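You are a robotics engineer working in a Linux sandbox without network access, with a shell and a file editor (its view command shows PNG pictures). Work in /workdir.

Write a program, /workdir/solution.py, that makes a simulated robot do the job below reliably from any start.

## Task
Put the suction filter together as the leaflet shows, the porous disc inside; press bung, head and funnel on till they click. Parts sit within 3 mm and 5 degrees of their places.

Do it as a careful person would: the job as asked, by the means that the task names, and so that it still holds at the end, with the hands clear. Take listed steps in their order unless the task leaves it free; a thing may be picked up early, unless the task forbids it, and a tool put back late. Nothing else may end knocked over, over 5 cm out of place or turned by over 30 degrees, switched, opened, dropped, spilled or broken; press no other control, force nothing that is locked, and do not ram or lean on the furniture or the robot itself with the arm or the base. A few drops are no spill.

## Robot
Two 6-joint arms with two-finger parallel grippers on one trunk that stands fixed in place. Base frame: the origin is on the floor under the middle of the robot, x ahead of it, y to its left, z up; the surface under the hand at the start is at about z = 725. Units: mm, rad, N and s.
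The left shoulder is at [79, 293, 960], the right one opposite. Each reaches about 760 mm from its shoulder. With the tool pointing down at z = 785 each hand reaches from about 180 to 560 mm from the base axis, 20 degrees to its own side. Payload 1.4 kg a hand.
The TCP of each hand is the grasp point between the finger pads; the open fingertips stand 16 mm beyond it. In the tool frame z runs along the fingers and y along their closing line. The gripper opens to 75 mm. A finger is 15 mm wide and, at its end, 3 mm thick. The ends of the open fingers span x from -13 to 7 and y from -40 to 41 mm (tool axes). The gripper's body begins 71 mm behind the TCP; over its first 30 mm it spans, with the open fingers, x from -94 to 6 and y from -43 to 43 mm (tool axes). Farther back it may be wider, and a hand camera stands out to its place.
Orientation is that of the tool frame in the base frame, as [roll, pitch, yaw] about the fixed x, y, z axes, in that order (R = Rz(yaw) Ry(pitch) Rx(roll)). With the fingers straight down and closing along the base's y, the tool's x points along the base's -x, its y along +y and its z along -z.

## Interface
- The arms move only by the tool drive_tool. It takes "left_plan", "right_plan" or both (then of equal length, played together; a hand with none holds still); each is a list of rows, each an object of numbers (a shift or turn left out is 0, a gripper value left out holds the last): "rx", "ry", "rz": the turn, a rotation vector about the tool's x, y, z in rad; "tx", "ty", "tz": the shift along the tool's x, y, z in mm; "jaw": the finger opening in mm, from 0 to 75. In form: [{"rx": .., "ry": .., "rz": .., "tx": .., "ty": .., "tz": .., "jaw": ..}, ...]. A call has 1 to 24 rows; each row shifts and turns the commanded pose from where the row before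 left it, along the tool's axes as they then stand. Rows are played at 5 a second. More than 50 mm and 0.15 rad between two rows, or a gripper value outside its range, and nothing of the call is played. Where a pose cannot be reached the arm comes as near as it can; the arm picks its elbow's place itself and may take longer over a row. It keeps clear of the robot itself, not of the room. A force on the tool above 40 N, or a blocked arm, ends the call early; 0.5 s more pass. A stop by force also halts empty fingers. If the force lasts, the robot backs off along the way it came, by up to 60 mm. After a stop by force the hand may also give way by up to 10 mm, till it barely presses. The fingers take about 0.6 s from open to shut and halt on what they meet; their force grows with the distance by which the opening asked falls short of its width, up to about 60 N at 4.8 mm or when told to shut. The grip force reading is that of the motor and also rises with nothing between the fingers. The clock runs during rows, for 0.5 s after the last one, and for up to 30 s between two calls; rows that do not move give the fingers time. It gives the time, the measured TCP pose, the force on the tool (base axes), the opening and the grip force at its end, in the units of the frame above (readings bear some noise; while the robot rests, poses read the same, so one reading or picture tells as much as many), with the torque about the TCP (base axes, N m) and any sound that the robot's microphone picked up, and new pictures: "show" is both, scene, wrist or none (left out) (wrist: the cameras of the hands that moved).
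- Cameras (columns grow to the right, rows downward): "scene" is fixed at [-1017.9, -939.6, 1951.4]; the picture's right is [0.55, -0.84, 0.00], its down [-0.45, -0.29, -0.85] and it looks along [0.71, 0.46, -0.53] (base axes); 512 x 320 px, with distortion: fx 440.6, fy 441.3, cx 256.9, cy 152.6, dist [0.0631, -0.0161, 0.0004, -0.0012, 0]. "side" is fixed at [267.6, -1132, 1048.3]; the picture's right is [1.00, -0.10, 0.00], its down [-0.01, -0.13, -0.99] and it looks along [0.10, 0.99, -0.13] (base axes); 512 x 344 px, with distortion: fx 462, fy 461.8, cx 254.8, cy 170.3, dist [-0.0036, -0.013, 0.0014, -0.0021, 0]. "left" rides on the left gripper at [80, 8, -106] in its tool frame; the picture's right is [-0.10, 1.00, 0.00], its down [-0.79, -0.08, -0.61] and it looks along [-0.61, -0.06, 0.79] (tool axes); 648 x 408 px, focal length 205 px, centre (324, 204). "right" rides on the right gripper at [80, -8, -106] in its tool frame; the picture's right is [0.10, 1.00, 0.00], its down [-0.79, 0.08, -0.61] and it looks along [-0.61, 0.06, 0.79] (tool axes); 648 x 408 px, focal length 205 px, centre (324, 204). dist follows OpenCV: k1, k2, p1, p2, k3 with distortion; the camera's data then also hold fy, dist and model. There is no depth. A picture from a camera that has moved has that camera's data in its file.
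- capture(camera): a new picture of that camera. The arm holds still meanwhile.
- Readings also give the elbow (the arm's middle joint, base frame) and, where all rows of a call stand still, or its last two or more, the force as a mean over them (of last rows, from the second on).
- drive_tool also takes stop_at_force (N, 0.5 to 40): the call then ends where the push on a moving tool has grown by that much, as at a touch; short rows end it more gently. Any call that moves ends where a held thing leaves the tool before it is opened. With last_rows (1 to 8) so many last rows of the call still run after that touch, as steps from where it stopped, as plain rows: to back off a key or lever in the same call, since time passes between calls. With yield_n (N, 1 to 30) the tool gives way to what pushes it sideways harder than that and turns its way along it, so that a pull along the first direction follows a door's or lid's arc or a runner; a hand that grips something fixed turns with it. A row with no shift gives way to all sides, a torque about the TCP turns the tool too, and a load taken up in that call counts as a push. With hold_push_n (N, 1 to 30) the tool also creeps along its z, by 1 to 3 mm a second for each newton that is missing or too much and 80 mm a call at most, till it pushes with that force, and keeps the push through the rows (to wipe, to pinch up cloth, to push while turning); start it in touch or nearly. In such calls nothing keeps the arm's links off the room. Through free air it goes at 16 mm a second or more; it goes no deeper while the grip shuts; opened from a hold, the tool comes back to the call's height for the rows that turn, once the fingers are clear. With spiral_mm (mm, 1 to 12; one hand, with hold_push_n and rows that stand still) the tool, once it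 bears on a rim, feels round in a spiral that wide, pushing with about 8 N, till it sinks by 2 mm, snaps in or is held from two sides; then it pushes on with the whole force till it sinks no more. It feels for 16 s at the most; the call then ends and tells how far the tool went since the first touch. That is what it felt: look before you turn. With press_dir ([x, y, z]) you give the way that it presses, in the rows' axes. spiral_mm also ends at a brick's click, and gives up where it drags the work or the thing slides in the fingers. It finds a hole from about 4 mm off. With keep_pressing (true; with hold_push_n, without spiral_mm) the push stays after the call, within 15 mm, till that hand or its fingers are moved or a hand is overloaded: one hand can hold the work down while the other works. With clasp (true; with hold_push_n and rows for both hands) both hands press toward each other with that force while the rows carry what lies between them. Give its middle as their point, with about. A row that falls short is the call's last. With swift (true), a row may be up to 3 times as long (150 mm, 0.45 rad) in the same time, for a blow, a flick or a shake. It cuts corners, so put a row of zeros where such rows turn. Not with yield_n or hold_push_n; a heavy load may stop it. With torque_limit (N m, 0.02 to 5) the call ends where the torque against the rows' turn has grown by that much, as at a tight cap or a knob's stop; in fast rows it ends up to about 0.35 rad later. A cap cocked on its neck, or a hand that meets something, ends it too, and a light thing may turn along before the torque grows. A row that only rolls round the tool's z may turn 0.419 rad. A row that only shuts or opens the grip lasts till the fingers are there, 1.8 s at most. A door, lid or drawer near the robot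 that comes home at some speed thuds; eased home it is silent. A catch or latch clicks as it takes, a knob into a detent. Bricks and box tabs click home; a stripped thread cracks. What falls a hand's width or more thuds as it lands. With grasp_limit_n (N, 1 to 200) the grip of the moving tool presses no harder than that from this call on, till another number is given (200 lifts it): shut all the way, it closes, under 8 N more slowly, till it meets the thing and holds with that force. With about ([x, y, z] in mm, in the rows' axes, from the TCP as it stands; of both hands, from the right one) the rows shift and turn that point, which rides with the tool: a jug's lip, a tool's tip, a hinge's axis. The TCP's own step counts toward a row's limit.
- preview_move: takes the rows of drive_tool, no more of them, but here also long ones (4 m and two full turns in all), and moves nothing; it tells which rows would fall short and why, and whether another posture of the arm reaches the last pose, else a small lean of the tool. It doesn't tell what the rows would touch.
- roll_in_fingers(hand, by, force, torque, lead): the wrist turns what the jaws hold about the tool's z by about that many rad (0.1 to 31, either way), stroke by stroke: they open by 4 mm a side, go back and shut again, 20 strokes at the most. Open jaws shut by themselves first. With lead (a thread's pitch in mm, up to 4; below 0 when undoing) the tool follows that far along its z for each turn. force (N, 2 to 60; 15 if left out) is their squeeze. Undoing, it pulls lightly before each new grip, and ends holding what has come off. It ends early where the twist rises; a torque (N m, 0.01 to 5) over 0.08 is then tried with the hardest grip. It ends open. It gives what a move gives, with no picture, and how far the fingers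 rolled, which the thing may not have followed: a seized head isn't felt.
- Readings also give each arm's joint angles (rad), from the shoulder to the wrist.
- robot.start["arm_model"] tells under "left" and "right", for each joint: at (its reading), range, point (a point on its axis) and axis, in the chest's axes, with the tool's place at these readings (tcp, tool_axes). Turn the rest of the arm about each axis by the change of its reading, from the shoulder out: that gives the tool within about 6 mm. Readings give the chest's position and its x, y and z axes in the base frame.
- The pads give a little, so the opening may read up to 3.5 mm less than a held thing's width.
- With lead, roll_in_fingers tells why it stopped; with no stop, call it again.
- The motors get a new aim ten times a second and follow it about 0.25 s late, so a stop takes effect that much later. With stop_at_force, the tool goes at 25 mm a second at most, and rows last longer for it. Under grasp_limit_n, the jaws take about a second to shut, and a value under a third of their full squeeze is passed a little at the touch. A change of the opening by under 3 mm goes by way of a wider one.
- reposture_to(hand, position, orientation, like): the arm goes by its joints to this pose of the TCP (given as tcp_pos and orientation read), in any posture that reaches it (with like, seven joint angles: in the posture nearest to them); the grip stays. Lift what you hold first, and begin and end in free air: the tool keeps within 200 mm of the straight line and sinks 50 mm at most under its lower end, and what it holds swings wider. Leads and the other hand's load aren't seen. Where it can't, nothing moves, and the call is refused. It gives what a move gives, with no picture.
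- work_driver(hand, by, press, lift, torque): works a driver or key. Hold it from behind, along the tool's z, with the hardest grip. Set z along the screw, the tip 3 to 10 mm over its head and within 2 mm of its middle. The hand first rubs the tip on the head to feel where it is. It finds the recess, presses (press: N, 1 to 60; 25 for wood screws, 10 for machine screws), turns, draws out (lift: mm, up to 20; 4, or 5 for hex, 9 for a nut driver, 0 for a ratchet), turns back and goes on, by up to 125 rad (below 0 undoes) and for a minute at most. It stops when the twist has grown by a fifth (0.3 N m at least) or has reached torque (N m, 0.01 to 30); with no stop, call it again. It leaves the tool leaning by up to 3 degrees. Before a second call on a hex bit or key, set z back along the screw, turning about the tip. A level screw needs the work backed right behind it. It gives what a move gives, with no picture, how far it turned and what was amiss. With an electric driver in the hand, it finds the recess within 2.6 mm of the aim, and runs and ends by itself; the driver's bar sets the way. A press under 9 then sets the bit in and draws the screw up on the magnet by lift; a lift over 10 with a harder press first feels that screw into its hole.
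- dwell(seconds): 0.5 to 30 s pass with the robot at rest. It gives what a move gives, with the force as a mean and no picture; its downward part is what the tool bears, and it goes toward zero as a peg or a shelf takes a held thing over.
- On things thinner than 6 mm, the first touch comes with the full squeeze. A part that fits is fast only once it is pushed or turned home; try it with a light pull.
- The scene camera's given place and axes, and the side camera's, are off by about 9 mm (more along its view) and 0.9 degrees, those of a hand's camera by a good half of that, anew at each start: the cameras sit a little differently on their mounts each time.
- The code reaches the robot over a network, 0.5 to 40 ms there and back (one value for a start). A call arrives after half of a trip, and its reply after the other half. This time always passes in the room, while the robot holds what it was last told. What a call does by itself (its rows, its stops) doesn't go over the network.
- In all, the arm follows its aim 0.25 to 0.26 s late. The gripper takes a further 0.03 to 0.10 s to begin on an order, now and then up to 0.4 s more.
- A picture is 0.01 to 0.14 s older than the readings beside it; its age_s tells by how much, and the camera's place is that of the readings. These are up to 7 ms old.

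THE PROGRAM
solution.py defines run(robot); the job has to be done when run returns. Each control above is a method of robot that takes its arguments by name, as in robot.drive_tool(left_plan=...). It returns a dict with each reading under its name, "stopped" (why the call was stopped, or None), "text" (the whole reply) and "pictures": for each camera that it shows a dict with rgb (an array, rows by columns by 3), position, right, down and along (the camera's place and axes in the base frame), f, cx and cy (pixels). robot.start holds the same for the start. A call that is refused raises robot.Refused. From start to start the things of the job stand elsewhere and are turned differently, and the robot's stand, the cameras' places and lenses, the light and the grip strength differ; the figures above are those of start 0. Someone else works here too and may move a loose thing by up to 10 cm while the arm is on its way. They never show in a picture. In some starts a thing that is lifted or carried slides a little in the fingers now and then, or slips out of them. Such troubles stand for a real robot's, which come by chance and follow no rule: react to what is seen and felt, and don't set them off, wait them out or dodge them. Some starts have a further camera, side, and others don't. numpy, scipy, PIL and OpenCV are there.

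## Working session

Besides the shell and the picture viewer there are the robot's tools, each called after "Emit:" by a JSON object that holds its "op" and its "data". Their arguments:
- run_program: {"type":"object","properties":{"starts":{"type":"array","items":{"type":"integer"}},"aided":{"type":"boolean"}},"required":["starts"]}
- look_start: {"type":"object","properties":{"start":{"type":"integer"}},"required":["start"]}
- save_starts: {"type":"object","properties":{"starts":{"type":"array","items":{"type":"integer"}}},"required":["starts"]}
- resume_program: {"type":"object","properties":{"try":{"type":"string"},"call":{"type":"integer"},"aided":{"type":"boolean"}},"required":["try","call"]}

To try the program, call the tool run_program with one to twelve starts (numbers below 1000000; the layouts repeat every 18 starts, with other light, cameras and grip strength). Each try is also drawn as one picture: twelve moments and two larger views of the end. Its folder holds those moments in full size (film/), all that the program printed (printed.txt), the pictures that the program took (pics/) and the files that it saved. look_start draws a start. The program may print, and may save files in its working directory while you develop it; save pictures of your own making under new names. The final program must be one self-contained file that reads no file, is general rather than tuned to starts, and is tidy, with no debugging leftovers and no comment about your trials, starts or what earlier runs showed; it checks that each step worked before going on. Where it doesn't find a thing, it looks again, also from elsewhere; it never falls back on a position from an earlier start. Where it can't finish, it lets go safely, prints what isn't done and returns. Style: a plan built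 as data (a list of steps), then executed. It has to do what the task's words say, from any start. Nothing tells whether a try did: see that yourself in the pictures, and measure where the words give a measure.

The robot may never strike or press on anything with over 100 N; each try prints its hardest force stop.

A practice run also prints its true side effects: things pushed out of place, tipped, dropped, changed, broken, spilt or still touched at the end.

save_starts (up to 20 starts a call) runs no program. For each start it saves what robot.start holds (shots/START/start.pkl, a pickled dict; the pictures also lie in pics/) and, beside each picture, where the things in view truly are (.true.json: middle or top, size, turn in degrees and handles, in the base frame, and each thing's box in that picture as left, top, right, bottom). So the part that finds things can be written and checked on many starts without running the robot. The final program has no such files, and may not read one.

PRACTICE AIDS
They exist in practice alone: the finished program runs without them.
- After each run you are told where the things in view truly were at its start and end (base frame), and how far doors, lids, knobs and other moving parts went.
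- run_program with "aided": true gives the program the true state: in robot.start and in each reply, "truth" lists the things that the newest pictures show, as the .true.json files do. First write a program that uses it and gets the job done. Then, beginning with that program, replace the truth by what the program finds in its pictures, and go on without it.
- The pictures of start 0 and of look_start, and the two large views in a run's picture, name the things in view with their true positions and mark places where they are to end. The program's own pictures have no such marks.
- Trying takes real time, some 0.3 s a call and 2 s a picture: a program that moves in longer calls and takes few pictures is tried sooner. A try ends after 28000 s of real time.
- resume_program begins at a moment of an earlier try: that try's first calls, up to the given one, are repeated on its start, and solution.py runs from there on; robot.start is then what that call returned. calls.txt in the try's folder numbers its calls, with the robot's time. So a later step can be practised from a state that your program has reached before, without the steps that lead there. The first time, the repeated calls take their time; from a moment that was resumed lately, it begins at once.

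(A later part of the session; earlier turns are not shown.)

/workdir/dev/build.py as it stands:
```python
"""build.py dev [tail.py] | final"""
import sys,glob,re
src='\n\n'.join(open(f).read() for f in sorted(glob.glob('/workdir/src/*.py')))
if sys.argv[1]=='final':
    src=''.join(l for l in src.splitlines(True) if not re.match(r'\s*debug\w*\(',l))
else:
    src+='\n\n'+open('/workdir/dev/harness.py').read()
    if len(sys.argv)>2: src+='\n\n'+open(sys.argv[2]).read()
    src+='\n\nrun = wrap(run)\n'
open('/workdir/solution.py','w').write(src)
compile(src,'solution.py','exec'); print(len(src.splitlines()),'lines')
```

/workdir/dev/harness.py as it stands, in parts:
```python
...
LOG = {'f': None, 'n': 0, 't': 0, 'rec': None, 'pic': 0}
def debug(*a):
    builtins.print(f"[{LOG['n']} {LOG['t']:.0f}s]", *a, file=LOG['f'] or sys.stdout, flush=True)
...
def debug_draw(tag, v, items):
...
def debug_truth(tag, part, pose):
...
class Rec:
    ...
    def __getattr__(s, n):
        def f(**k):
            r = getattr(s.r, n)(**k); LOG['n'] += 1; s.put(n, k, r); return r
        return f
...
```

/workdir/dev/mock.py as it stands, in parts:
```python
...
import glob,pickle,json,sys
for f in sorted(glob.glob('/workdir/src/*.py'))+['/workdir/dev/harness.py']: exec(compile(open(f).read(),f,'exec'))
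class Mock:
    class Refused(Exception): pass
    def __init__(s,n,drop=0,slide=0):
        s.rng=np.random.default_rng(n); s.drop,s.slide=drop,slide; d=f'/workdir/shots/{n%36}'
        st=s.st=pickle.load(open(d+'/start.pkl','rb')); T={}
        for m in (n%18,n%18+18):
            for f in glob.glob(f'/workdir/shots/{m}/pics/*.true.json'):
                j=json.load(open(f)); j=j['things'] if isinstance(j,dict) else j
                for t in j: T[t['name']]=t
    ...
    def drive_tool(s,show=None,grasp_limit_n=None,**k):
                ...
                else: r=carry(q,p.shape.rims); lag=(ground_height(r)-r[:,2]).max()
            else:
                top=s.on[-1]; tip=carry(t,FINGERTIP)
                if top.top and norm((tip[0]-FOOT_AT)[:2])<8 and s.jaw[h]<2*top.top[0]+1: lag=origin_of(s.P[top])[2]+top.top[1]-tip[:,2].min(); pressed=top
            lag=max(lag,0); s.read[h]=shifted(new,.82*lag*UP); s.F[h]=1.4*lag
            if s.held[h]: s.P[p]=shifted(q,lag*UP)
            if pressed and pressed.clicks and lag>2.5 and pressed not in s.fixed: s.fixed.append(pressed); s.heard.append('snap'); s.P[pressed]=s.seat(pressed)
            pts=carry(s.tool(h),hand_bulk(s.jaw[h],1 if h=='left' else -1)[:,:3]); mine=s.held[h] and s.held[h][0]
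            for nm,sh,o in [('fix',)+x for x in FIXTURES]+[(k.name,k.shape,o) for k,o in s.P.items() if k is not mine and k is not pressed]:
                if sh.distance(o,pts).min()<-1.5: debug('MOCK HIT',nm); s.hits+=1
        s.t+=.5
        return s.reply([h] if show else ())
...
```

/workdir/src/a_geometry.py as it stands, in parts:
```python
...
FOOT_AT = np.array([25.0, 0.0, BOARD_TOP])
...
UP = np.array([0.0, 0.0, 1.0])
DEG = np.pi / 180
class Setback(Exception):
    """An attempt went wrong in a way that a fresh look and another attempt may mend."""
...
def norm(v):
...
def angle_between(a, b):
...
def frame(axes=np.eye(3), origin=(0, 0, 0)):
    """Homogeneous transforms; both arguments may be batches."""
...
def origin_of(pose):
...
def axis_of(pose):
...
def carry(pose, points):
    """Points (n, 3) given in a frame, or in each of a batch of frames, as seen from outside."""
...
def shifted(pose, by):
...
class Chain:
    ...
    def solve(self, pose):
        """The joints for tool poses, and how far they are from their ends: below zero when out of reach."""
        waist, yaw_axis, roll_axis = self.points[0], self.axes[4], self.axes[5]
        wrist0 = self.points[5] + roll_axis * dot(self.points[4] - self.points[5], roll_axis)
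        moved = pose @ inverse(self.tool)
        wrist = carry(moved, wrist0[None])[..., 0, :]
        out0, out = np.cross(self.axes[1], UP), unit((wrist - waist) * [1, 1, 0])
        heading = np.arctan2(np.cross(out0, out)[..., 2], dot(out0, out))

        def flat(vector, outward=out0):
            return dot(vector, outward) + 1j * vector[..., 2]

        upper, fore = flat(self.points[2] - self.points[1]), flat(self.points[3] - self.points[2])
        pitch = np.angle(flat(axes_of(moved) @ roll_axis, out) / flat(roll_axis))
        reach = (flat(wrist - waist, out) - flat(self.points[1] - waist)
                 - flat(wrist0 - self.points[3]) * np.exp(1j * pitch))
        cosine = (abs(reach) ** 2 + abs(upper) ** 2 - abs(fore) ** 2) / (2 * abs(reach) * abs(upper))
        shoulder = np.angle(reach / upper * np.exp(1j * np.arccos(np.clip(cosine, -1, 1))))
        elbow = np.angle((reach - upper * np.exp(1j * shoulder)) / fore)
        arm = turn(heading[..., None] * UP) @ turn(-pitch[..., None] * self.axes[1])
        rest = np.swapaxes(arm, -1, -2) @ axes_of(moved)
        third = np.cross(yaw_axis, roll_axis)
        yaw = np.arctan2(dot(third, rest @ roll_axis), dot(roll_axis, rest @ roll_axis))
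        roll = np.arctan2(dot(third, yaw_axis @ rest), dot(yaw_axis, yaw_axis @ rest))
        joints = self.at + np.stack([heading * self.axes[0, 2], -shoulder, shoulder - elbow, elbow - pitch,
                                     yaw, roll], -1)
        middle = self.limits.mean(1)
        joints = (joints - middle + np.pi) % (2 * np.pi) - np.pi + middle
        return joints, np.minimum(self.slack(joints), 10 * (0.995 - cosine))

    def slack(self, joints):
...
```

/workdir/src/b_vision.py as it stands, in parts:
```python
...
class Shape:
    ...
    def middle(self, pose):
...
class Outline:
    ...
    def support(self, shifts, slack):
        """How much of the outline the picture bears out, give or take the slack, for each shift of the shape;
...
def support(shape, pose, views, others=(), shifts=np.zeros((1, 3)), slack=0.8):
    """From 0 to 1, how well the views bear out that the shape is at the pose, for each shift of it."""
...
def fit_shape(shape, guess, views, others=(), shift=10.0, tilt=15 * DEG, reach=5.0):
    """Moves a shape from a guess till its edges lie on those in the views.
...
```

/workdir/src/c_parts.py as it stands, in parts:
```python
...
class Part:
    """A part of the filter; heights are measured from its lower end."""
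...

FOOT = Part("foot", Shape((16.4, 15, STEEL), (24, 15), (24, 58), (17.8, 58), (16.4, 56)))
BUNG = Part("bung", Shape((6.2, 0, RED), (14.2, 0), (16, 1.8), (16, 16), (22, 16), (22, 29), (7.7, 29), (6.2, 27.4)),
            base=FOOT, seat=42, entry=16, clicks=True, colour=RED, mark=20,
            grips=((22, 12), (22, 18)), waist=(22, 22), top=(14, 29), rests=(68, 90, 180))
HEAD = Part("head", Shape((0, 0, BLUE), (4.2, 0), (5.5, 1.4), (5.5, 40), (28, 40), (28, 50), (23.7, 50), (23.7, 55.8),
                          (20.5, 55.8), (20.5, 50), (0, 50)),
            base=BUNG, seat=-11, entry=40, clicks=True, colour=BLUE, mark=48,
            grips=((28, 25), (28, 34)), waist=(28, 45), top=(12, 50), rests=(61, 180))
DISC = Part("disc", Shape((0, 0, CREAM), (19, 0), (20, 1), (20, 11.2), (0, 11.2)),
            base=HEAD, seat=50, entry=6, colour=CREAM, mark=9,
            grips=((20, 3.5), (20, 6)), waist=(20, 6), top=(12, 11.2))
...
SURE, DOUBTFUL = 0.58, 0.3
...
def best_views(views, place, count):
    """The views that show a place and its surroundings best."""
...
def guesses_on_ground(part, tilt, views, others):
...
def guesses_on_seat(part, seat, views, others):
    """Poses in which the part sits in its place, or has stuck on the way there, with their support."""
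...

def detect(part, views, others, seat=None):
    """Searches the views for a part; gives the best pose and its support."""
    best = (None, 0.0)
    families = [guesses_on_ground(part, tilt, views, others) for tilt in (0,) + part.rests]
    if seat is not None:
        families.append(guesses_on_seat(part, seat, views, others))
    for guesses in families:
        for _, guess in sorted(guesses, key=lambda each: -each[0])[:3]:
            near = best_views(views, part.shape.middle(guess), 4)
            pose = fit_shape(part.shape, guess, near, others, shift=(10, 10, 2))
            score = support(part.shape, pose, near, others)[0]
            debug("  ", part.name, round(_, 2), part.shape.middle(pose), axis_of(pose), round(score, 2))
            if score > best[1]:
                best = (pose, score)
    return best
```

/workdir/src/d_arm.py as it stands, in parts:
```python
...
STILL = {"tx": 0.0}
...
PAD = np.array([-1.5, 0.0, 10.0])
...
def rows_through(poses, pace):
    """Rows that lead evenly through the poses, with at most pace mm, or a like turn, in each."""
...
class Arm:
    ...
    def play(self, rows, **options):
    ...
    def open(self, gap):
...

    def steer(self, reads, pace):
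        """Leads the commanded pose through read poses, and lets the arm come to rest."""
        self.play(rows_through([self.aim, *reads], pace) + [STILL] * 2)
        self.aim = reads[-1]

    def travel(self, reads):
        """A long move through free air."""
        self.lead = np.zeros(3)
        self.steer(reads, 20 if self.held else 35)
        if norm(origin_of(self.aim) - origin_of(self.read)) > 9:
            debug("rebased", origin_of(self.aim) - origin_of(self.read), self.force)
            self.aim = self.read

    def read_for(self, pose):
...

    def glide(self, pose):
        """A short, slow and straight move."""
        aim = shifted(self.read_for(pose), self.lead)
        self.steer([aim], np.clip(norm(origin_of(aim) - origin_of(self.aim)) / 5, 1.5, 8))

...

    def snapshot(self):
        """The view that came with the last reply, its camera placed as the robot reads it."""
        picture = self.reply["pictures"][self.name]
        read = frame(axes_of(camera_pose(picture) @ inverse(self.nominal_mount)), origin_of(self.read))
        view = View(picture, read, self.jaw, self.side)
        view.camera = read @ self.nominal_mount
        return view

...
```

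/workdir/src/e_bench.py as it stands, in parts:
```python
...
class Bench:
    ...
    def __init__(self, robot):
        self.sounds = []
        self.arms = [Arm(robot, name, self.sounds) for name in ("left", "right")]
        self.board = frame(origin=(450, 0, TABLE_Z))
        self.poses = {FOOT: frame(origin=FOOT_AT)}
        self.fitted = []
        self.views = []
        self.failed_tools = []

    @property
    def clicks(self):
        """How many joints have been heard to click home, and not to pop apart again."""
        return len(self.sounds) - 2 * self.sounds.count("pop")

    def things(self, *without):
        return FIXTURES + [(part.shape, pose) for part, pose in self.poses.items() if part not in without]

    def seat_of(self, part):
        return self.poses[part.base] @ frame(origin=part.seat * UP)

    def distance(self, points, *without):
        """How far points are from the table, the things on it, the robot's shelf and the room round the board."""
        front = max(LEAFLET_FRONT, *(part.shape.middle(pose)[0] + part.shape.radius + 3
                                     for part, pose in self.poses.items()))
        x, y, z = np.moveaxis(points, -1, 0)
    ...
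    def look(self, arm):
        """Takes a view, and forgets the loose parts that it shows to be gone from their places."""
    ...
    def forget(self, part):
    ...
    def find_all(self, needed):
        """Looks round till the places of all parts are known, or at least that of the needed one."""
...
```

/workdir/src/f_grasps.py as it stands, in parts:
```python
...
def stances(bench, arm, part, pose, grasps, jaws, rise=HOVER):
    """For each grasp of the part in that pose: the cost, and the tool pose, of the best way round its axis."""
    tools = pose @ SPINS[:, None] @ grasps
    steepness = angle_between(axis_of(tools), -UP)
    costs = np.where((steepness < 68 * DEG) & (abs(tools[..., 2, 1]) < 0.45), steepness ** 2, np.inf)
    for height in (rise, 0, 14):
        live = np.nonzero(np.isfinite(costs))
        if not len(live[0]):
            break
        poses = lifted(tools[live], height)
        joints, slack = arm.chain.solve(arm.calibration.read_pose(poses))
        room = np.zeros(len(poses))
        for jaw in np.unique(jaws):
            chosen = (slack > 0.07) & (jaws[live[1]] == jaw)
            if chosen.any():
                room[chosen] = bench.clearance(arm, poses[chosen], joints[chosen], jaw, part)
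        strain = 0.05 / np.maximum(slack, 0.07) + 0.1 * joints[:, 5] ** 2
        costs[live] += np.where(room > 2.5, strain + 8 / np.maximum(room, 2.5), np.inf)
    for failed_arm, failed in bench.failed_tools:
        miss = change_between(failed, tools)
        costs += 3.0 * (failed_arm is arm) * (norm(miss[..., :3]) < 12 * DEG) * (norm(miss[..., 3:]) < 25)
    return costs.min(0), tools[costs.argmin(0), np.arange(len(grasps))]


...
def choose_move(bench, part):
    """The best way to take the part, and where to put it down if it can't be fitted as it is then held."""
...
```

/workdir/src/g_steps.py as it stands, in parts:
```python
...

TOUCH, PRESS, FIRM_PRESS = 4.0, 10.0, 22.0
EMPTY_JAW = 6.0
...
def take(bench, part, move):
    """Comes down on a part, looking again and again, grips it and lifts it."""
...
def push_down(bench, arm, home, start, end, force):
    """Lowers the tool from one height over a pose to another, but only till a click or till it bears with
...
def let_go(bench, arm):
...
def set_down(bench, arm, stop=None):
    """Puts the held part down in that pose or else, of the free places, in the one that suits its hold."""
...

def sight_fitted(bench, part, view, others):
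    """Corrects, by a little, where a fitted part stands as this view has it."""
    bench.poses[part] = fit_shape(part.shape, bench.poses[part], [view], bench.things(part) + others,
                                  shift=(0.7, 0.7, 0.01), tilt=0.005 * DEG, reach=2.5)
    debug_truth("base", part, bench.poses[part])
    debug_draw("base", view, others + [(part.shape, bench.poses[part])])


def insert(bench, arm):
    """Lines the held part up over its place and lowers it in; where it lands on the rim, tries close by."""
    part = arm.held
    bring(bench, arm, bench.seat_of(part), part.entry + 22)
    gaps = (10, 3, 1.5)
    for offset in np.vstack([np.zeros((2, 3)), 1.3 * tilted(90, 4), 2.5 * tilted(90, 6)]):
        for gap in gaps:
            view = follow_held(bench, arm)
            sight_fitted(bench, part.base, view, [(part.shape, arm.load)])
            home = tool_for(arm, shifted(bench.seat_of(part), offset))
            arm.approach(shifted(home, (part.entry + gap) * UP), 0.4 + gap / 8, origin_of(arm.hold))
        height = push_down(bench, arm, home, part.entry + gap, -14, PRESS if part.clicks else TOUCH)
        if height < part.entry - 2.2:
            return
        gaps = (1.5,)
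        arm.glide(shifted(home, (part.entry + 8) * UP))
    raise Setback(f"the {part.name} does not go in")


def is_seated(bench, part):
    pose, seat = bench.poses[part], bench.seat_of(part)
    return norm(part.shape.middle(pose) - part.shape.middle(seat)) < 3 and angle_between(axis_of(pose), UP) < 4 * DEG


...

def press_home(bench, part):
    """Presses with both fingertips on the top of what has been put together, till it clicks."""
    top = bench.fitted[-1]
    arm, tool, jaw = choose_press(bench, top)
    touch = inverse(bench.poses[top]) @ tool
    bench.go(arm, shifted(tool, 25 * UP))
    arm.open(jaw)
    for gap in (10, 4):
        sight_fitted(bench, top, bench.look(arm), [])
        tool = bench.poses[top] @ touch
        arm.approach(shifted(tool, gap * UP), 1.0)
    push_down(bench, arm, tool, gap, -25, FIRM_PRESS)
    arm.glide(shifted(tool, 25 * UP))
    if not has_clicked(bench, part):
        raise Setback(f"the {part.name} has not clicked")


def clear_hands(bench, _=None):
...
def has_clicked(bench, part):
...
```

```bash
cd /workdir && cat > dev/ed.py <<'EOF'
def sub(f, a, b):
    f = f if '/' in f else __import__('glob').glob(f'/workdir/src/{f}_*.py')[0]
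    s = open(f).read(); assert s.count(a) == 1, (f, a, s.count(a)); open(f, 'w').write(s.replace(a, b))
def block(f, a, b, new):
    f = f if '/' in f else __import__('glob').glob(f'/workdir/src/{f}_*.py')[0]
    s = open(f).read(); i = s.index(a); j = s.index(b, i + 1) if b else len(s); open(f, 'w').write(s[:i] + new + s[j:])
EOF
PYTHONPATH=dev python - <<'EOF'
from ed import *
sub('a','''        return joints, np.minimum(self.slack(joints), 10 * (0.995 - cosine))''','''        return joints, np.minimum(self.slack(joints), (0.985 * (abs(upper) + abs(fore)) - abs(reach)) / 240)''')
sub('a','''        """The joints for tool poses, and how far they are from their ends: below zero when out of reach."""''','''        """The joints for tool poses, and how far (rad) they are from their ends and from a straight elbow."""''')
sub('c','''(5.5, 1.4), (5.5, 40), (28, 40), (28, 50), (23.7, 50), (23.7, 55.8),
                          (20.5, 55.8),''','''(5.5, 1.4), (5.5, 28), (12, 28), (28, 40), (28, 50), (23.7, 50),
                          (23.7, 55.8), (20.5, 55.8),''')
sub('c','seat=-11, entry=40','seat=1.4, entry=27.6')
block('d','    def steer(self','    def travel','''    def steer(self, *legs):
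        """Leads the commanded pose along legs, each (read poses, pace), and lets the arm come to rest."""
        rows = []
        for reads, pace in legs:
            rows += rows_through([self.aim, *reads], pace)
            self.aim = reads[-1]
        self.play(rows + [STILL] * 2)

''')
sub('d','self.steer(reads, 20 if self.held else 35)','self.steer((reads, 20 if self.held else 35))')
block('d','    def glide(self','    def snapshot','''    def glide(self, pose, descent=0.0):
        """A short and slow move, which may end with a descent of that length."""
        aim = shifted(self.read_for(pose), self.lead)
        above = shifted(aim, descent * UP)
        pace = np.clip(norm(origin_of(above) - origin_of(self.aim)) / 4, 2, 8)
        self.steer(([above], pace), ([aim], 1.5))

    def approach(self, pose, tolerance, point=PAD):
        """Glides to a pose, and makes up for what the soft joints leave that point of the tool off its place.

        It always arrives from above, so that the joints' friction acts the same way each time."""
        for correction in range(4):
            self.glide(pose, 3)
            miss = (carry(self.read_for(pose), point[None]) - carry(self.read, point[None]))[0]
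            debug("   miss", miss, self.lead, self.force)
            if self.force[2] > 9:
                raise Setback(f"the {self.name} hand has met something")
            if norm(miss * [1, 1, 0.5]) < tolerance or correction == 3:
                return
            self.lead = np.clip(self.lead + 0.7 * miss, -6, 6)

''')
sub('f','strain = 0.05 / np.maximum(slack, 0.07)','strain = 0.15 / np.maximum(slack, 0.07)')
sub('c','''

FOOT = Part(''','''
    @property
    def place(self):
        """Its pose in the finished filter."""
        return shifted(self.base.place, self.seat * UP) if self.base else frame(origin=FOOT_AT)


FOOT = Part(''')
sub('e','{FOOT: frame(origin=FOOT_AT)}','{FOOT: FOOT.place}')
sub('g','4.0, 10.0, 22.0','4.0, 12.0, 24.0')
block('g','def sight_fitted','def insert','''def sight_fitted(bench, part, view, others=()):
    """Measures where, close to its place, a fitted part stands as this view has it."""
    guess = shifted(part.place, origin_of(bench.poses[part] - part.place) * UP * (not has_clicked(bench, part)))
    bench.poses[part] = fit_shape(part.shape, guess, [view], [*bench.things(part), *others],
                                  shift=(1, 1, 0.01 if part is FOOT else 0.5), tilt=0.005 * DEG, reach=3)
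    debug_truth("base", part, bench.poses[part])
    debug_draw("base", view, [*others, (part.shape, bench.poses[part])])


''')
block('g','def is_seated','def press_home','''def is_inserted(bench, part):
    """Whether a part sits in its place; one that clicks may still lack the push home."""
    pose, seat = bench.poses[part], bench.seat_of(part)
    miss = part.shape.middle(pose) - part.shape.middle(seat)
    return (norm(miss[:2]) < 3 and -3 < miss[2] < (part.entry - 2.5 if part.clicks else 2.5)
            and angle_between(axis_of(pose), UP) < (6 if part.clicks else 4) * DEG)


def fit_part(bench, part):
    """Takes a part and puts it into its place, or else down where it can be taken in a better way."""
    bench.find_all(part)
    if not is_inserted(bench, part):
        move = choose_move(bench, part)
        take(bench, part, move)
        if move.stop is not None:
            set_down(bench, move.arm, move.stop)
            return
        clicks = bench.clicks
        insert(bench, move.arm)
        let_go(bench, move.arm)
        bench.forget(part)
        views, others = [bench.look(move.arm)], bench.things()
        pose, score = best_fit(part, guesses_on_seat(part, bench.seat_of(part), views, others), views, others)
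        debug_truth(f"placed {score:.2f} {part.shape.middle(pose) - part.shape.middle(bench.seat_of(part))}", part, pose)
        debug_draw("placed", views[0], [(part.shape, pose), (part.base.shape, bench.poses[part.base])])
        clicked = part.clicks and bench.clicks > clicks
        bench.poses[part] = bench.seat_of(part) if clicked else pose
        if not (clicked or score > DOUBTFUL and is_inserted(bench, part)):
            del bench.poses[part]
            raise Setback(f"the {part.name} does not sit right")
    bench.poses[part] = frame(origin=origin_of(bench.poses[part]))
    bench.fitted.append(part)


''')
block('c','def detect(',None,'''def best_fit(part, guesses, views, others):
    """Fits the likeliest of the guesses to the views; gives the best pose and its support."""
    best = (None, -1.0)
    for _, guess in sorted(guesses, key=lambda each: -each[0])[:3]:
        near = best_views(views, part.shape.middle(guess), 4)
        pose = fit_shape(part.shape, guess, near, others, shift=(10, 10, 2))
        score = support(part.shape, pose, near, others)[0]
        debug("  ", part.name, round(_, 2), part.shape.middle(pose), axis_of(pose), round(score, 2))
        if score > best[1]:
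            best = (pose, score)
    return best


def detect(part, views, others, seat=None):
    """Searches the views for a part, on the ground and on its seat; gives the best pose and its support."""
    families = [guesses_on_ground(part, tilt, views, others) for tilt in (0,) + part.rests]
    if seat is not None:
        families.append(guesses_on_seat(part, seat, views, others))
    return max((best_fit(part, guesses, views, others) for guesses in families), key=lambda each: each[1])
''')
sub('g','sight_fitted(bench, top, bench.look(arm), [])','sight_fitted(bench, top, bench.look(arm))')
sub('g','''    push_down(bench, arm, tool, gap, -25, FIRM_PRESS)
''','''    push_down(bench, arm, tool, gap, -top.entry - 20, FIRM_PRESS)
''')
sub('g','''        raise Setback(f"the {part.name} has not clicked")
''','''        raise Setback(f"the {part.name} has not clicked")
    bench.poses[top] = top.place
''')
sub('/workdir/dev/harness.py',"            r = getattr(s.r, n)(**k);","            if LOG['n'] > BUDGET: raise RuntimeError('call budget')\n            r = getattr(s.r, n)(**k);")
sub('/workdir/dev/harness.py',"LOG = {","BUDGET = 380\nLOG = {")
sub('/workdir/dev/mock.py',"class Mock:","BUDGET=3000\nclass Mock:")
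sub('/workdir/dev/mock.py',"if k is not mine and k is not pressed]","if k is not mine and k is not pressed and not (mine is DISC and k is HEAD)]")
EOF
rm -f runs/016_start{0,1}/log.pkl; python dev/build.py dev; (python dev/mock.py '[16,6,3]' > /tmp/a.txt 2>&1 & python dev/mock.py '[2,15,7]' > /tmp/b.txt 2>&1; wait); cat /tmp/a.txt /tmp/b.txt | cut -c1-150 | uniq -c; grep -h '] move' /tmp/m16/out.txt /tmp/m6/out.txt
```

```text
1660 lines
      1 == 16
      1 The suction filter is put together.
      1   on ['foot', 'bung', 'head', 'disc', 'funnel', 'lid'] 4 hits 0 calls 202 t 297 cpu 23
      1 == 6
      1 The suction filter is put together.
      1   on ['foot', 'bung', 'head', 'disc', 'funnel', 'lid'] 4 hits 0 calls 202 t 294 cpu 22
      1 == 3
      1 The suction filter is put together.
      1   on ['foot', 'bung', 'head', 'disc', 'funnel', 'lid'] 4 hits 0 calls 199 t 295 cpu 25
      1 == 2
      1 The suction filter is put together.
      1   on ['foot', 'bung', 'head', 'disc', 'funnel', 'lid'] 4 hits 0 calls 202 t 296 cpu 25
      1 == 15
      1 The suction filter is put together.
      1   on ['foot', 'bung', 'head', 'disc', 'funnel', 'lid'] 4 hits 0 calls 201 t 296 cpu 25
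      1 == 7
      1 The suction filter is put together.
      1   on ['foot', 'bung', 'head', 'disc', 'funnel', 'lid'] 4 hits 0 calls 233 t 346 cpu 28
[12 21s] move bung 1 lean 30.0 grasp 12 costs 2.1 5.1 7.1 direct [10.77  7.14]
[61 89s] move head 1 lean 30.0 grasp 12 costs 1.7 4.6 6.3 direct [16.35  6.33]
[99 145s] move disc 1 lean 30.0 grasp 12 costs 4.3 5.6 9.9 direct [12.22  9.94]
[131 190s] move funnel 0 lean 45.0 grasp 15 costs 1.8 7.9 9.7 direct [ 9.7  12.58]
[164 240s] move lid 1 lean 35.0 grasp 13 costs 2.0 6.3 8.3 direct [12.31  8.3 ]
[12 22s] move bung 0 lean 35.0 grasp 13 costs 2.1 6.0 8.1 direct [ 8.13 12.44]
[65 102s] move head 1 lean 25.0 grasp 11 costs 1.4 3.3 4.7 direct [7.51 4.74]
[103 154s] move disc 1 lean 30.0 grasp 12 costs 4.8 4.5 9.3 direct [10.45  9.26]
[135 198s] move funnel 1 lean 25.0 grasp 11 costs 1.6 3.3 4.9 direct [7.63 4.9 ]
[167 244s] move lid 1 lean 30.0 grasp 12 costs 1.9 4.5 6.5 direct [10.89  6.47]
```

Emit:
{"op": "run_program", "data": {"starts": [13,16], "aided": true}}

```text
start 13: the program ran to its end; ended at 466 s after 280 calls; force stops 0; side effects: none; picture: runs/017_start13/film.png
truly, at the start (base frame, mm): porous disc middle [297.0, 137.0, 735.0], turned 133.0 degrees; funnel lid middle [351.0, -165.0, 747.0], turned -143.0 degrees; rubber bung middle [507.0, 217.0, 747.0], turned 104.0 degrees; filter head middle [317.0, -70.0, 761.0], turned -163.0 degrees; filter funnel middle [447.0, 108.0, 770.0], turned 77.0 degrees; filter set board middle [430.0, -10.0, 743.0], turned -90.0 degrees; suction foot middle [457.0, -10.0, 762.0], turned -90.0 degrees
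truly, at the end (base frame, mm): funnel lid middle [456.0, -9.0, 907.0], turned -123.0 degrees; rubber bung middle [455.0, -10.0, 790.0], turned 83.0 degrees; filter head middle [456.0, -10.0, 804.0], turned -173.0 degrees; filter funnel middle [456.0, -10.0, 864.0], turned 87.0 degrees; folded teal t-shirt middle [424.0, -569.0, 754.0], turned -89.0 degrees; folded teal t-shirt middle [441.0, -564.0, 734.0], turned -91.0 degrees
truly, parts that move: brown sample box left lid wing turns from 90 (shut) to 0 (open) degrees: 0 at the start, 0 to 0 on the way, 0 at the end
Could not put the lid on the funnel this time: the right arm was stopped (stopped in row 9 (right hand): the held thing left the tool; the commanded pose is now the measured one).
The suction filter is put together.

start 16: the program ran to its end; ended at 605 s after 367 calls; force stops 0; side effects: none; picture: runs/017_start16/film.png
truly, at the start (base frame, mm): porous disc middle [396.0, 94.0, 735.0], turned 117.0 degrees; funnel lid middle [389.0, -87.0, 739.0], turned -175.0 degrees; rubber bung middle [464.0, -86.0, 747.0], turned 9.0 degrees; filter head middle [377.0, -304.0, 753.0], turned 161.0 degrees; filter funnel middle [560.0, 134.0, 770.0], turned 47.0 degrees; filter set board middle [530.0, -60.0, 743.0], turned -90.0 degrees; suction foot middle [557.0, -60.0, 762.0], turned -90.0 degrees
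truly, at the end (base frame, mm): porous disc middle [558.0, -59.0, 833.0], turned 134.0 degrees; funnel lid middle [561.0, -60.0, 908.0], turned -166.0 degrees; rubber bung middle [556.0, -60.0, 790.0], turned 1.0 degrees; filter head middle [557.0, -60.0, 805.0], turned 179.0 degrees; filter funnel middle [559.0, -60.0, 864.0], turned 25.0 degrees
truly, parts that move: brown sample box left front ear turns from 90 (shut) to 0 (open) degrees: 0 at the start, 0 to 0 on the way, 0 at the end
The bung is no longer where it was.
Could not put the bung into the foot this time: something has been moved.
Could not press the funnel on till it clicks this time: the funnel has not clicked.
The suction filter is put together.
```

```bash
cd /workdir; awk '/STEP put the head/{p=1} p{print}' runs/017_start16/out.txt | grep -v '\]    \|check\|route\|refit\|held [01]' | cut -c1-140
```

```text
[86 146s] STEP put the head into the bung 1
[86 146s] move head 1 lean 30.0 grasp 12 costs 1.6 5.2 6.8 direct [16.24  6.81]
[100 168s] gripped 54.2 56 49.3 [-0.12  0.06  0.83]
[102 171s] held head [-153.02 -243.92   46.35] tilt 0.4 [-0.33 -0.24] true [-151. -244.   46.] tilt 1 @102
[105 177s] held head [ 22.88   4.82 127.6 ] tilt 0.5 [-0.48 -0.23] true [ 23.   5. 127.] tilt 1 @105
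[105 177s] base bung [25.32  0.4  64.99] tilt 0.0 [-0. -0.] true [25.  0. 65.] tilt 0 @105
[109 185s] held head [ 23.82   0.11 115.43] tilt 0.5 [0.46 0.13] true [ 24.   1. 114.] tilt 0 @109
[109 185s] base bung [25.52 -0.18 64.98] tilt 0.0 [ 0. -0.] true [25.  0. 65.] tilt 0 @109
[113 192s] held head [ 25.88   0.12 110.32] tilt 0.2 [0.21 0.1 ] true [ 27.   1. 109.] tilt 0 @113
[113 192s] base bung [25.47  0.19 64.94] tilt 0.0 [0. 0.] true [25.  0. 65.] tilt 0 @113
[118 201s]   push 27.1 [-1.02  0.37 27.56] [0.63 0.21 1.01] [-0.02, 0.06, 0.01]
[119 202s]   push 25.1 [-0.42  0.06 27.26] [-0.68 -0.4   0.59] [-0.07, 0.07, 0.01]
[120 204s]   push 23.1 [-0.71 -0.26 24.86] [-0.34 -0.11  0.98] [-0.04, 0.04, -0.01]
[121 205s]   push 21.1 [-0.3  -0.27 22.53] [-1.11 -0.56  0.62] [-0.02, 0.03, 0.02]
[122 207s]   push 16.1 [-0.08 -0.5  18.08] [-1.68 -1.19  1.29] [-0.04, 0.09, 0.02]
[123 208s]   push 11.1 [-0.39 -0.22 13.93] [-2.02 -0.74  2.9 ] [-0.02, 0.03, -0.02]
[124 210s]   push 6.1 [-0.68  0.48  9.88] [-1.24 -0.77  4.84] [-0.03, 0.05, -0.01]
[125 212s]   push 4.1 [-0.68  0.27  8.89] [-1.57 -0.98  6.76] [-0.03, 0.08, 0.01]
[126 213s]   push 2.1 [-0.87  0.16  7.69] [-2.42 -1.    8.66] [-0.05, 0.05, -0.01]
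[127 214s]   push 0.1 [-1.07  0.77  6.88] [-3.71 -2.05 11.28] [-0.04, 0.02, 0.03]
[128 216s]   push -1.9 [-0.47  0.46  6.27] [-7.62 -3.89 12.37] [-0.07, 0.01, 0.03]
[129 218s] pushed 7.9 eased [-4.96 -1.98  2.78] ['snap']
[132 222s] placed 0.81 [0.47 0.82 8.05] head [25.94  1.   87.8 ] tilt 0.3 [-0.27  0.12] true [26.  0. 87.] tilt 0 @132
[132 222s] STEP press the head on till it clicks 1
[136 226s] base head [25.62  0.9  88.03] tilt 0.0 [-0.  0.] true [26.  0. 87.] tilt 0 @136
[140 234s] base head [25.94 -0.29 88.04] tilt 0.0 [ 0. -0.] true [26.  0. 87.] tilt 0 @140
[145 244s]   push 2 [-1.45 -0.25  1.29] [2.02 1.28 0.51] [-0.03, 0.04, -0.04]
[146 245s]   push 0 [-1.65 -0.25 -0.32] [0.98 0.16 3.2 ] [0.03, 0.0, 0.01]
[147 246s]   push -2 [-1.74 -0.05 -0.55] [-1.42 -0.92  2.33] [-0.07, 0.02, 0.0]
[148 248s]   push -4 [-1.65 -0.56 -0.99] [0.77 0.19 6.91] [-0.05, 0.04, 0.01]
[149 249s]   push -6 [-1.54 -0.48 -1.87] [ 0.   -0.14  8.46] [0.01, 0.06, 0.0]
[150 250s]   push -8 [-1.64 -0.07 -2.31] [-3.35 -1.85  8.1 ] [-0.02, 0.04, 0.01]
[151 252s]   push -10 [-1.55  0.63 -2.99] [-3.01 -1.25 10.03] [-0.03, 0.07, -0.01]
[152 253s]   push -12 [-0.66  0.82 -3.87] [-6.27 -3.33 11.01] [-0.02, 0.07, 0.02]
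[153 254s]   push -14 [-0.16  1.21 -4.76] [-4.07 -2.08 11.58] [-0.02, 0.05, -0.05]
[154 256s]   push -16 [-0.37  1.51 -5.94] [-3.96 -1.98 15.13] [-0.01, 0.06, 0.0]
[155 257s]   push -18 [ 0.14  1.4  -7.05] [-5.34 -2.62 15.5 ] [0.03, 0.04, -0.01]
[156 258s]   push -20 [ 0.14  1.7  -8.26] [-6.77 -3.27 16.44] [0.0, 0.01, 0.05]
[157 260s]   push -22 [ 0.24  0.98 -9.26] [-5.49 -2.85 17.8 ] [0.0, 0.06, 0.02]
[158 261s]   push -24 [  0.45   1.07 -10.67] [-7.37 -3.73 18.36] [0.02, 0.05, -0.03]
[159 262s] TEXT heard: snap
[159 262s]   push -26 [  0.05   1.27 -11.87] [-5.82 -3.22 20.27] [0.03, -0.02, -0.02]
[160 265s] pushed -9.3 eased [-4.56 -2.13 -0.03] ['snap', 'snap']
[161 267s] STEP lay the disc into the head 1
[161 267s] move disc 1 lean 35.0 grasp 13 costs 3.3 6.1 9.5 direct [12.27  9.46]
[177 292s] gripped 38.5 40 22.3 [-0.44  0.26  1.46]
[179 295s] held disc [-134.7   156.75   24.05] tilt 13.7 [-13.54  -0.2 ] true [-134.  155.   24.] tilt 13 @179
[182 300s] held disc [ 20.21   1.92 132.71] tilt 0.4 [0.3  0.24] true [ 20.   1. 132.] tilt 1 @182
[182 300s] base head [27.26  2.72 79.87] tilt 0.0 [0. 0.] true [25.  1. 80.] tilt 3 @182
[186 308s] held disc [ 26.4    4.67 124.08] tilt 0.1 [0.   0.11] true [ 26.   5. 123.] tilt 1 @186
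[186 308s] base head [27.39  1.7  80.45] tilt 0.0 [0. 0.] true [25.  1. 80.] tilt 3 @186
[189 313s] held disc [ 27.33   1.95 116.76] tilt 0.7 [0.56 0.49] true [ 27.   3. 116.] tilt 1 @189
[189 313s] base head [27.15  1.47 80.7 ] tilt 0.0 [0. 0.] true [25.  1. 80.] tilt 3 @189
[194 322s]   push 5.5 [0.03 0.09 5.95] [1.92 0.99 0.18] [-0.04, 0.05, -0.01]
[195 324s]   push 3.5 [-0.16 -0.52  4.74] [-0.14  0.24  0.54] [-0.01, 0.04, -0.01]
[196 325s]   push 1.5 [0.22 0.28 4.77] [0.21 0.37 0.7 ] [0.0, 0.02, 0.0]
[197 326s]   push -0.5 [ 0.71 -0.04  3.7 ] [-1.52 -0.53  3.02] [-0.03, -0.01, 0.01]
[198 328s] pushed 4.1 eased [-2.55 -0.77  0.64] ['snap', 'snap']
[200 331s] held disc [ 29.34   2.89 119.05] tilt 0.3 [0.03 0.26] true [ 30.   3. 118.] tilt 1 @200
[200 331s] base head [27.14  2.09 80.69] tilt 0.0 [0. 0.] true [25.  1. 80.] tilt 3 @200
[203 336s]   push 5.5 [-1.22 -0.65  5.16] [2.35 1.01 0.01] [0.0, 0.05, -0.03]
[204 338s]   push 3.5 [-1.01 -0.45  4.26] [1.79 1.17 0.5 ] [-0.06, 0.04, -0.01]
[205 339s]   push 1.5 [-0.71 -0.26  2.97] [1.07 0.33 0.99] [-0.07, 0.06, 0.0]
[206 340s] TEXT heard: pop
[206 340s]   push -0.5 [-0.93  0.25  1.81] [-0.01 -0.13  1.39] [-0.04, 0.04, 0.0]
[207 342s] TEXT heard: snap
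[207 342s]   push -2.5 [-0.72 -0.27  0.4 ] [0.59 0.2  1.48] [-0.02, 0.04, -0.01]
[208 343s]   push -4.5 [-0.42 -0.18 -0.09] [-0.35 -0.4   4.62] [-0.02, 0.0, 0.04]
[209 345s] pushed 0.5 eased [-4.17 -1.93 -0.05] ['snap', 'snap', 'pop', 'snap']
[212 349s] placed 0.63 [ 0.21  0.58 -0.28] disc [ 27.35   2.67 108.11] tilt 1.8 [1.45 1.01] true [ 27.   2. 108.] tilt 3 @212
[212 349s] STEP put the funnel on the head 1
[212 349s] move funnel 0 lean 45.0 grasp 15 costs 1.8 7.9 9.7 direct [ 9.67 13.84]
[227 374s] gripped 54.9 56 50.1 [-1.67  0.58  1.38]
[229 377s] held funnel [ 27.26 192.85  61.97] tilt 0.8 [ 0.11 -0.77] true [ 28. 194.  61.] tilt 1 @229
[232 382s] held funnel [ 27.84   4.56 167.56] tilt 0.7 [ 0.39 -0.57] true [ 28.   5. 167.] tilt 1 @232
[232 382s] base head [26.96  0.17 79.74] tilt 0.0 [0. 0.] true [25.  1. 80.] tilt 3 @232
[237 392s] held funnel [ 29.72  -1.34 159.31] tilt 0.3 [-0.09 -0.27] true [ 31.  -1. 158.] tilt 0 @237
[237 392s] base head [26.75 -0.26 79.96] tilt 0.0 [0. 0.] true [25.  1. 80.] tilt 3 @237
[241 399s] held funnel [ 26.91  -0.02 148.08] tilt 0.8 [ 0.59 -0.58] true [ 28.   0. 147.] tilt 1 @241
[241 399s] base head [27.02 -0.11 79.99] tilt 0.0 [0. 0.] true [25.  1. 80.] tilt 3 @241
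[246 408s]   push 5.5 [ 0.51 -0.97  6.73] [-0.51  0.42  2.55] [0.14, 0.14, 0.03]
[247 409s]   push 3.5 [ 0.23 -1.56  5.41] [-0.89  0.5   6.13] [0.16, 0.27, -0.03]
[248 411s]   push 1.5 [ 0.85 -2.46  4.85] [-0.31  0.4   8.67] [0.09, 0.13, -0.06]
[249 412s]   push -0.5 [ 1.36 -2.56  4.52] [-0.9   0.82  7.53] [0.23, 0.32, -0.02]
[250 413s]   push -2.5 [ 1.67 -2.75  3.81] [-1.93  1.65 10.02] [0.31, 0.4, -0.02]
[251 415s] TEXT heard: pop
[251 415s]   push -4.5 [ 2.3  -3.35  3.46] [-1.83  1.71 11.33] [0.28, 0.34, -0.01]
[252 416s]   push -6.5 [ 3.   -3.25  2.75] [-3.08  2.52 11.82] [0.33, 0.32, 0.0]
[253 418s] TEXT heard: snap
[253 418s] pushed 4.2 eased [-2.88  2.68  2.64] ['snap', 'snap', 'pop', 'snap', 'pop', 'snap']
[255 421s] held funnel [ 27.67  -2.64 153.31] tilt 0.5 [-0.12  0.46] true [ 29.  -3. 151.] tilt 2 @255
[255 421s] base head [25.98 -0.69 79.77] tilt 0.0 [ 0. -0.] true [25.  0. 79.] tilt 0 @255
[260 431s]   push 5.5 [0.16 1.23 2.85] [ 2.71 -1.72  1.69] [0.05, 0.04, 0.01]
[261 432s]   push 3.5 [0.36 1.43 2.65] [ 1.71 -0.79  1.19] [0.02, 0.04, 0.04]
[262 434s] TEXT heard: snap, pop
[262 434s]   push 1.5 [0.79 0.84 1.31] [ 2.35 -1.48  3.48] [0.02, 0.06, -0.01]
[263 435s]   push -0.5 [0.69 0.95 0.62] [ 0.43 -0.36  5.25] [0.11, 0.13, 0.01]
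[264 436s]   push -2.5 [0.6  0.86 0.1 ] [-0.31  0.29  7.7 ] [0.12, 0.22, 0.0]
[265 438s]   push -4.5 [ 0.61  0.66 -0.3 ] [-0.98  1.22  9.38] [0.17, 0.27, 0.0]
[266 439s]   push -6.5 [ 0.82  0.67 -0.81] [-4.93  3.95  8.67] [0.26, 0.28, 0.05]
[267 440s]   push -8.5 [ 0.43  0.08 -1.33] [-3.47  3.04 11.49] [0.22, 0.28, 0.0]
[268 442s]   push -10.5 [ 1.02  0.68 -1.92] [-4.62  3.61 12.97] [0.27, 0.36, 0.02]
[269 444s] pushed -0.3 eased [-5.26  3.94  2.03] ['snap', 'snap', 'pop', 'snap', 'pop', 'snap', 'snap', 'pop']
[272 448s] placed 0.82 [ 1.26 -1.07  0.59] funnel [ 27.24  -1.76 139.96] tilt 4.3 [ 3.09 -3.04] true [ 27.  -2. 139.] tilt 2 @272
[272 448s] STEP press the funnel on till it clicks 1
[278 460s] base funnel [ 27.18  -1.84 139.69] tilt 0.0 [ 0. -0.] true [ 27.  -2. 139.] tilt 2 @278
[283 469s] base funnel [ 27.13  -1.67 139.66] tilt 0.0 [ 0. -0.] true [ 27.  -2. 139.] tilt 2 @283
[286 475s] TEXT heard: snap
[288 478s]   push 2 [1.85 1.73 6.5 ] [-0.5  -0.1   0.86] [-0.01, 0.01, -0.04]
[289 480s]   push 0 [0.41 0.31 3.54] [0.   0.2  1.12] [-0.01, 0.05, -0.01]
[290 481s]   push -2 [-0.36  0.51  0.5 ] [0.64 0.2  1.19] [-0.05, 0.01, -0.04]
[291 482s] TEXT heard: pop
[291 482s]   push -4 [ 1.62  2.87 -0.41] [2.46 1.32 3.91] [0.05, 0.04, 0.0]
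[292 484s]   push -6 [ 2.01  2.86 -0.7 ] [-0.13  0.24  2.01] [0.01, -0.01, 0.01]
[293 485s]   push -8 [ 2.52  3.25 -1.4 ] [0.18 0.44 4.08] [0.02, 0.04, -0.04]
[294 486s] TEXT heard: snap
[294 486s]   push -10 [ 4.66  6.03 -1.98] [0.95 1.09 4.81] [0.04, 0.02, 0.0]
[295 488s] TEXT heard: pop
[295 488s]   push -12 [ 6.05  6.91 -2.53] [0.53 0.58 5.52] [0.06, 0.06, -0.01]
[296 489s]   push -14 [ 7.03  7.2  -3.09] [-0.51  0.72  6.11] [0.05, 0.05, -0.01]
[297 490s] TEXT heard: pop
[297 490s]   push -16 [  3.64   4.9  -10.14] [-0.25  0.15  1.26] [0.04, 0.04, -0.01]
[298 492s] TEXT heard: snap
[298 492s]   push -18 [  2.67   4.41 -12.28] [-0.59  0.12  1.58] [0.0, 0.02, -0.04]
[299 493s]   push -20 [  1.31   3.81 -15.05] [-0.11  0.35  1.66] [0.0, 0.02, -0.02]
[300 494s]   push -22 [  0.53   3.21 -17.18] [0.31 0.48 2.03] [0.0, 0.04, -0.02]
[301 496s]   push -24 [ -0.62   2.29 -20.65] [-0.69 -0.11  1.15] [0.03, 0.05, 0.01]
[302 497s]   push -26 [ -0.51   2.28 -22.35] [-0.99 -0.3   0.97] [-0.01, 0.02, 0.04]
[303 499s] pushed -22.1 eased [-0.62  0.01  0.6 ] ['snap', 'snap', 'pop', 'snap', 'pop', 'snap', 'snap', 'pop', 'snap', 'pop', 'snap', 'pop'
[304 501s] PRINT Could not press the funnel on till it clicks this time: the funnel has not clicked.
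[304 501s] STEP press the funnel on till it clicks 2
[307 503s] base funnel [ 28.56  -0.13 140.92] tilt 0.0 [ 0. -0.] true [ 29.   0. 141.] tilt 3 @307
[312 513s] base funnel [ 28.28  -0.91 141.54] tilt 0.0 [ 0. -0.] true [ 29.   0. 141.] tilt 3 @312
[317 522s]   push 2 [-0.66 -0.34  1.67] [1.19 0.92 1.  ] [0.03, 0.05, -0.05]
[318 524s]   push 0 [ 0.03 -0.15  0.3 ] [1.03 0.32 1.31] [0.02, 0.06, -0.02]
[319 525s]   push -2 [ 1.2   0.84 -0.14] [0.27 0.4  1.91] [0.02, 0.07, -0.01]
[320 526s] TEXT heard: snap
[320 526s]   push -4 [ 2.49  1.12 -1.79] [0.74 0.12 2.96] [0.04, 0.08, 0.01]
[321 528s] pushed -1.5 eased [-3.9  -1.81  0.82] ['snap', 'snap', 'pop', 'snap', 'pop', 'snap', 'snap', 'pop', 'snap', 'pop', 'snap', 'pop',
[322 530s] STEP put the lid on the funnel 1
[322 530s] move lid 1 lean 40.0 grasp 14 costs 2.1 6.8 8.9 direct [11.99  8.92]
[337 554s] gripped 16.8 17.4 20.7 [-0.64 -0.56  1.86]
[339 557s] held lid [-139.97  -24.83   31.75] tilt 1.6 [-1.46 -0.57] true [-140.  -25.   33.] tilt 1 @339
[342 563s] held lid [ 23.15   2.29 214.86] tilt 0.8 [0.61 0.44] true [ 22.   1. 215.] tilt 1 @342
[342 563s] base funnel [ 28.52  -0.08 139.62] tilt 0.0 [ 0. -0.] true [ 29.   0. 140.] tilt 3 @342
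[345 568s] held lid [ 28.35   0.9  203.12] tilt 0.4 [-0.38 -0.06] true [ 27.   1. 204.] tilt 0 @345
[345 568s] base funnel [ 28.45  -0.75 139.86] tilt 0.0 [ 0. -0.] true [ 29.   0. 140.] tilt 3 @345
[350 577s] held lid [ 28.18  -1.6  191.58] tilt 1.0 [0.95 0.27] true [ 27.  -2. 192.] tilt 1 @350
[350 577s] base funnel [ 28.35  -0.48 139.93] tilt 0.0 [ 0. -0.] true [ 29.   0. 140.] tilt 3 @350
[355 586s]   push 7.5 [-0.5   0.07  6.99] [3.15 1.46 0.74] [0.02, 0.06, 0.01]
[356 588s]   push 5.5 [-0.2  -0.14  5.99] [2.78 1.29 0.39] [0.0, 0.03, -0.04]
[357 589s]   push 3.5 [0.2  0.96 4.1 ] [2.23 1.65 1.39] [-0.04, 0.02, -0.01]
[358 590s]   push 1.5 [-0.2   0.85  2.3 ] [1.8  1.29 1.12] [0.0, 0.04, 0.01]
[359 592s]   push -0.5 [0.02 0.64 0.5 ] [-0.68 -0.08  0.14] [0.0, 0.07, 0.0]
[360 593s]   push -2.5 [ 0.29  1.34 -0.27] [0.63 0.08 2.9 ] [0.01, 0.14, 0.05]
[361 595s]   push -4.5 [ 1.94  2.31 -1.17] [2.   0.62 4.69] [0.02, 0.13, 0.01]
[362 597s] pushed -0.6 eased [-2.32 -0.76 -0.64] ['snap', 'snap', 'pop', 'snap', 'pop', 'snap', 'snap', 'pop', 'snap', 'pop', 'snap', 'pop',
[365 601s] placed 0.80 [ 1.92  0.4  -0.66] lid [ 30.26  -0.08 182.67] tilt 2.4 [2.37 0.11] true [ 30.   0. 183.] tilt 2 @365
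[365 601s] STEP take the hands away 1
[367 605s] PRINT The suction filter is put together.
[367 605s] cpu 22.566917702999998
```

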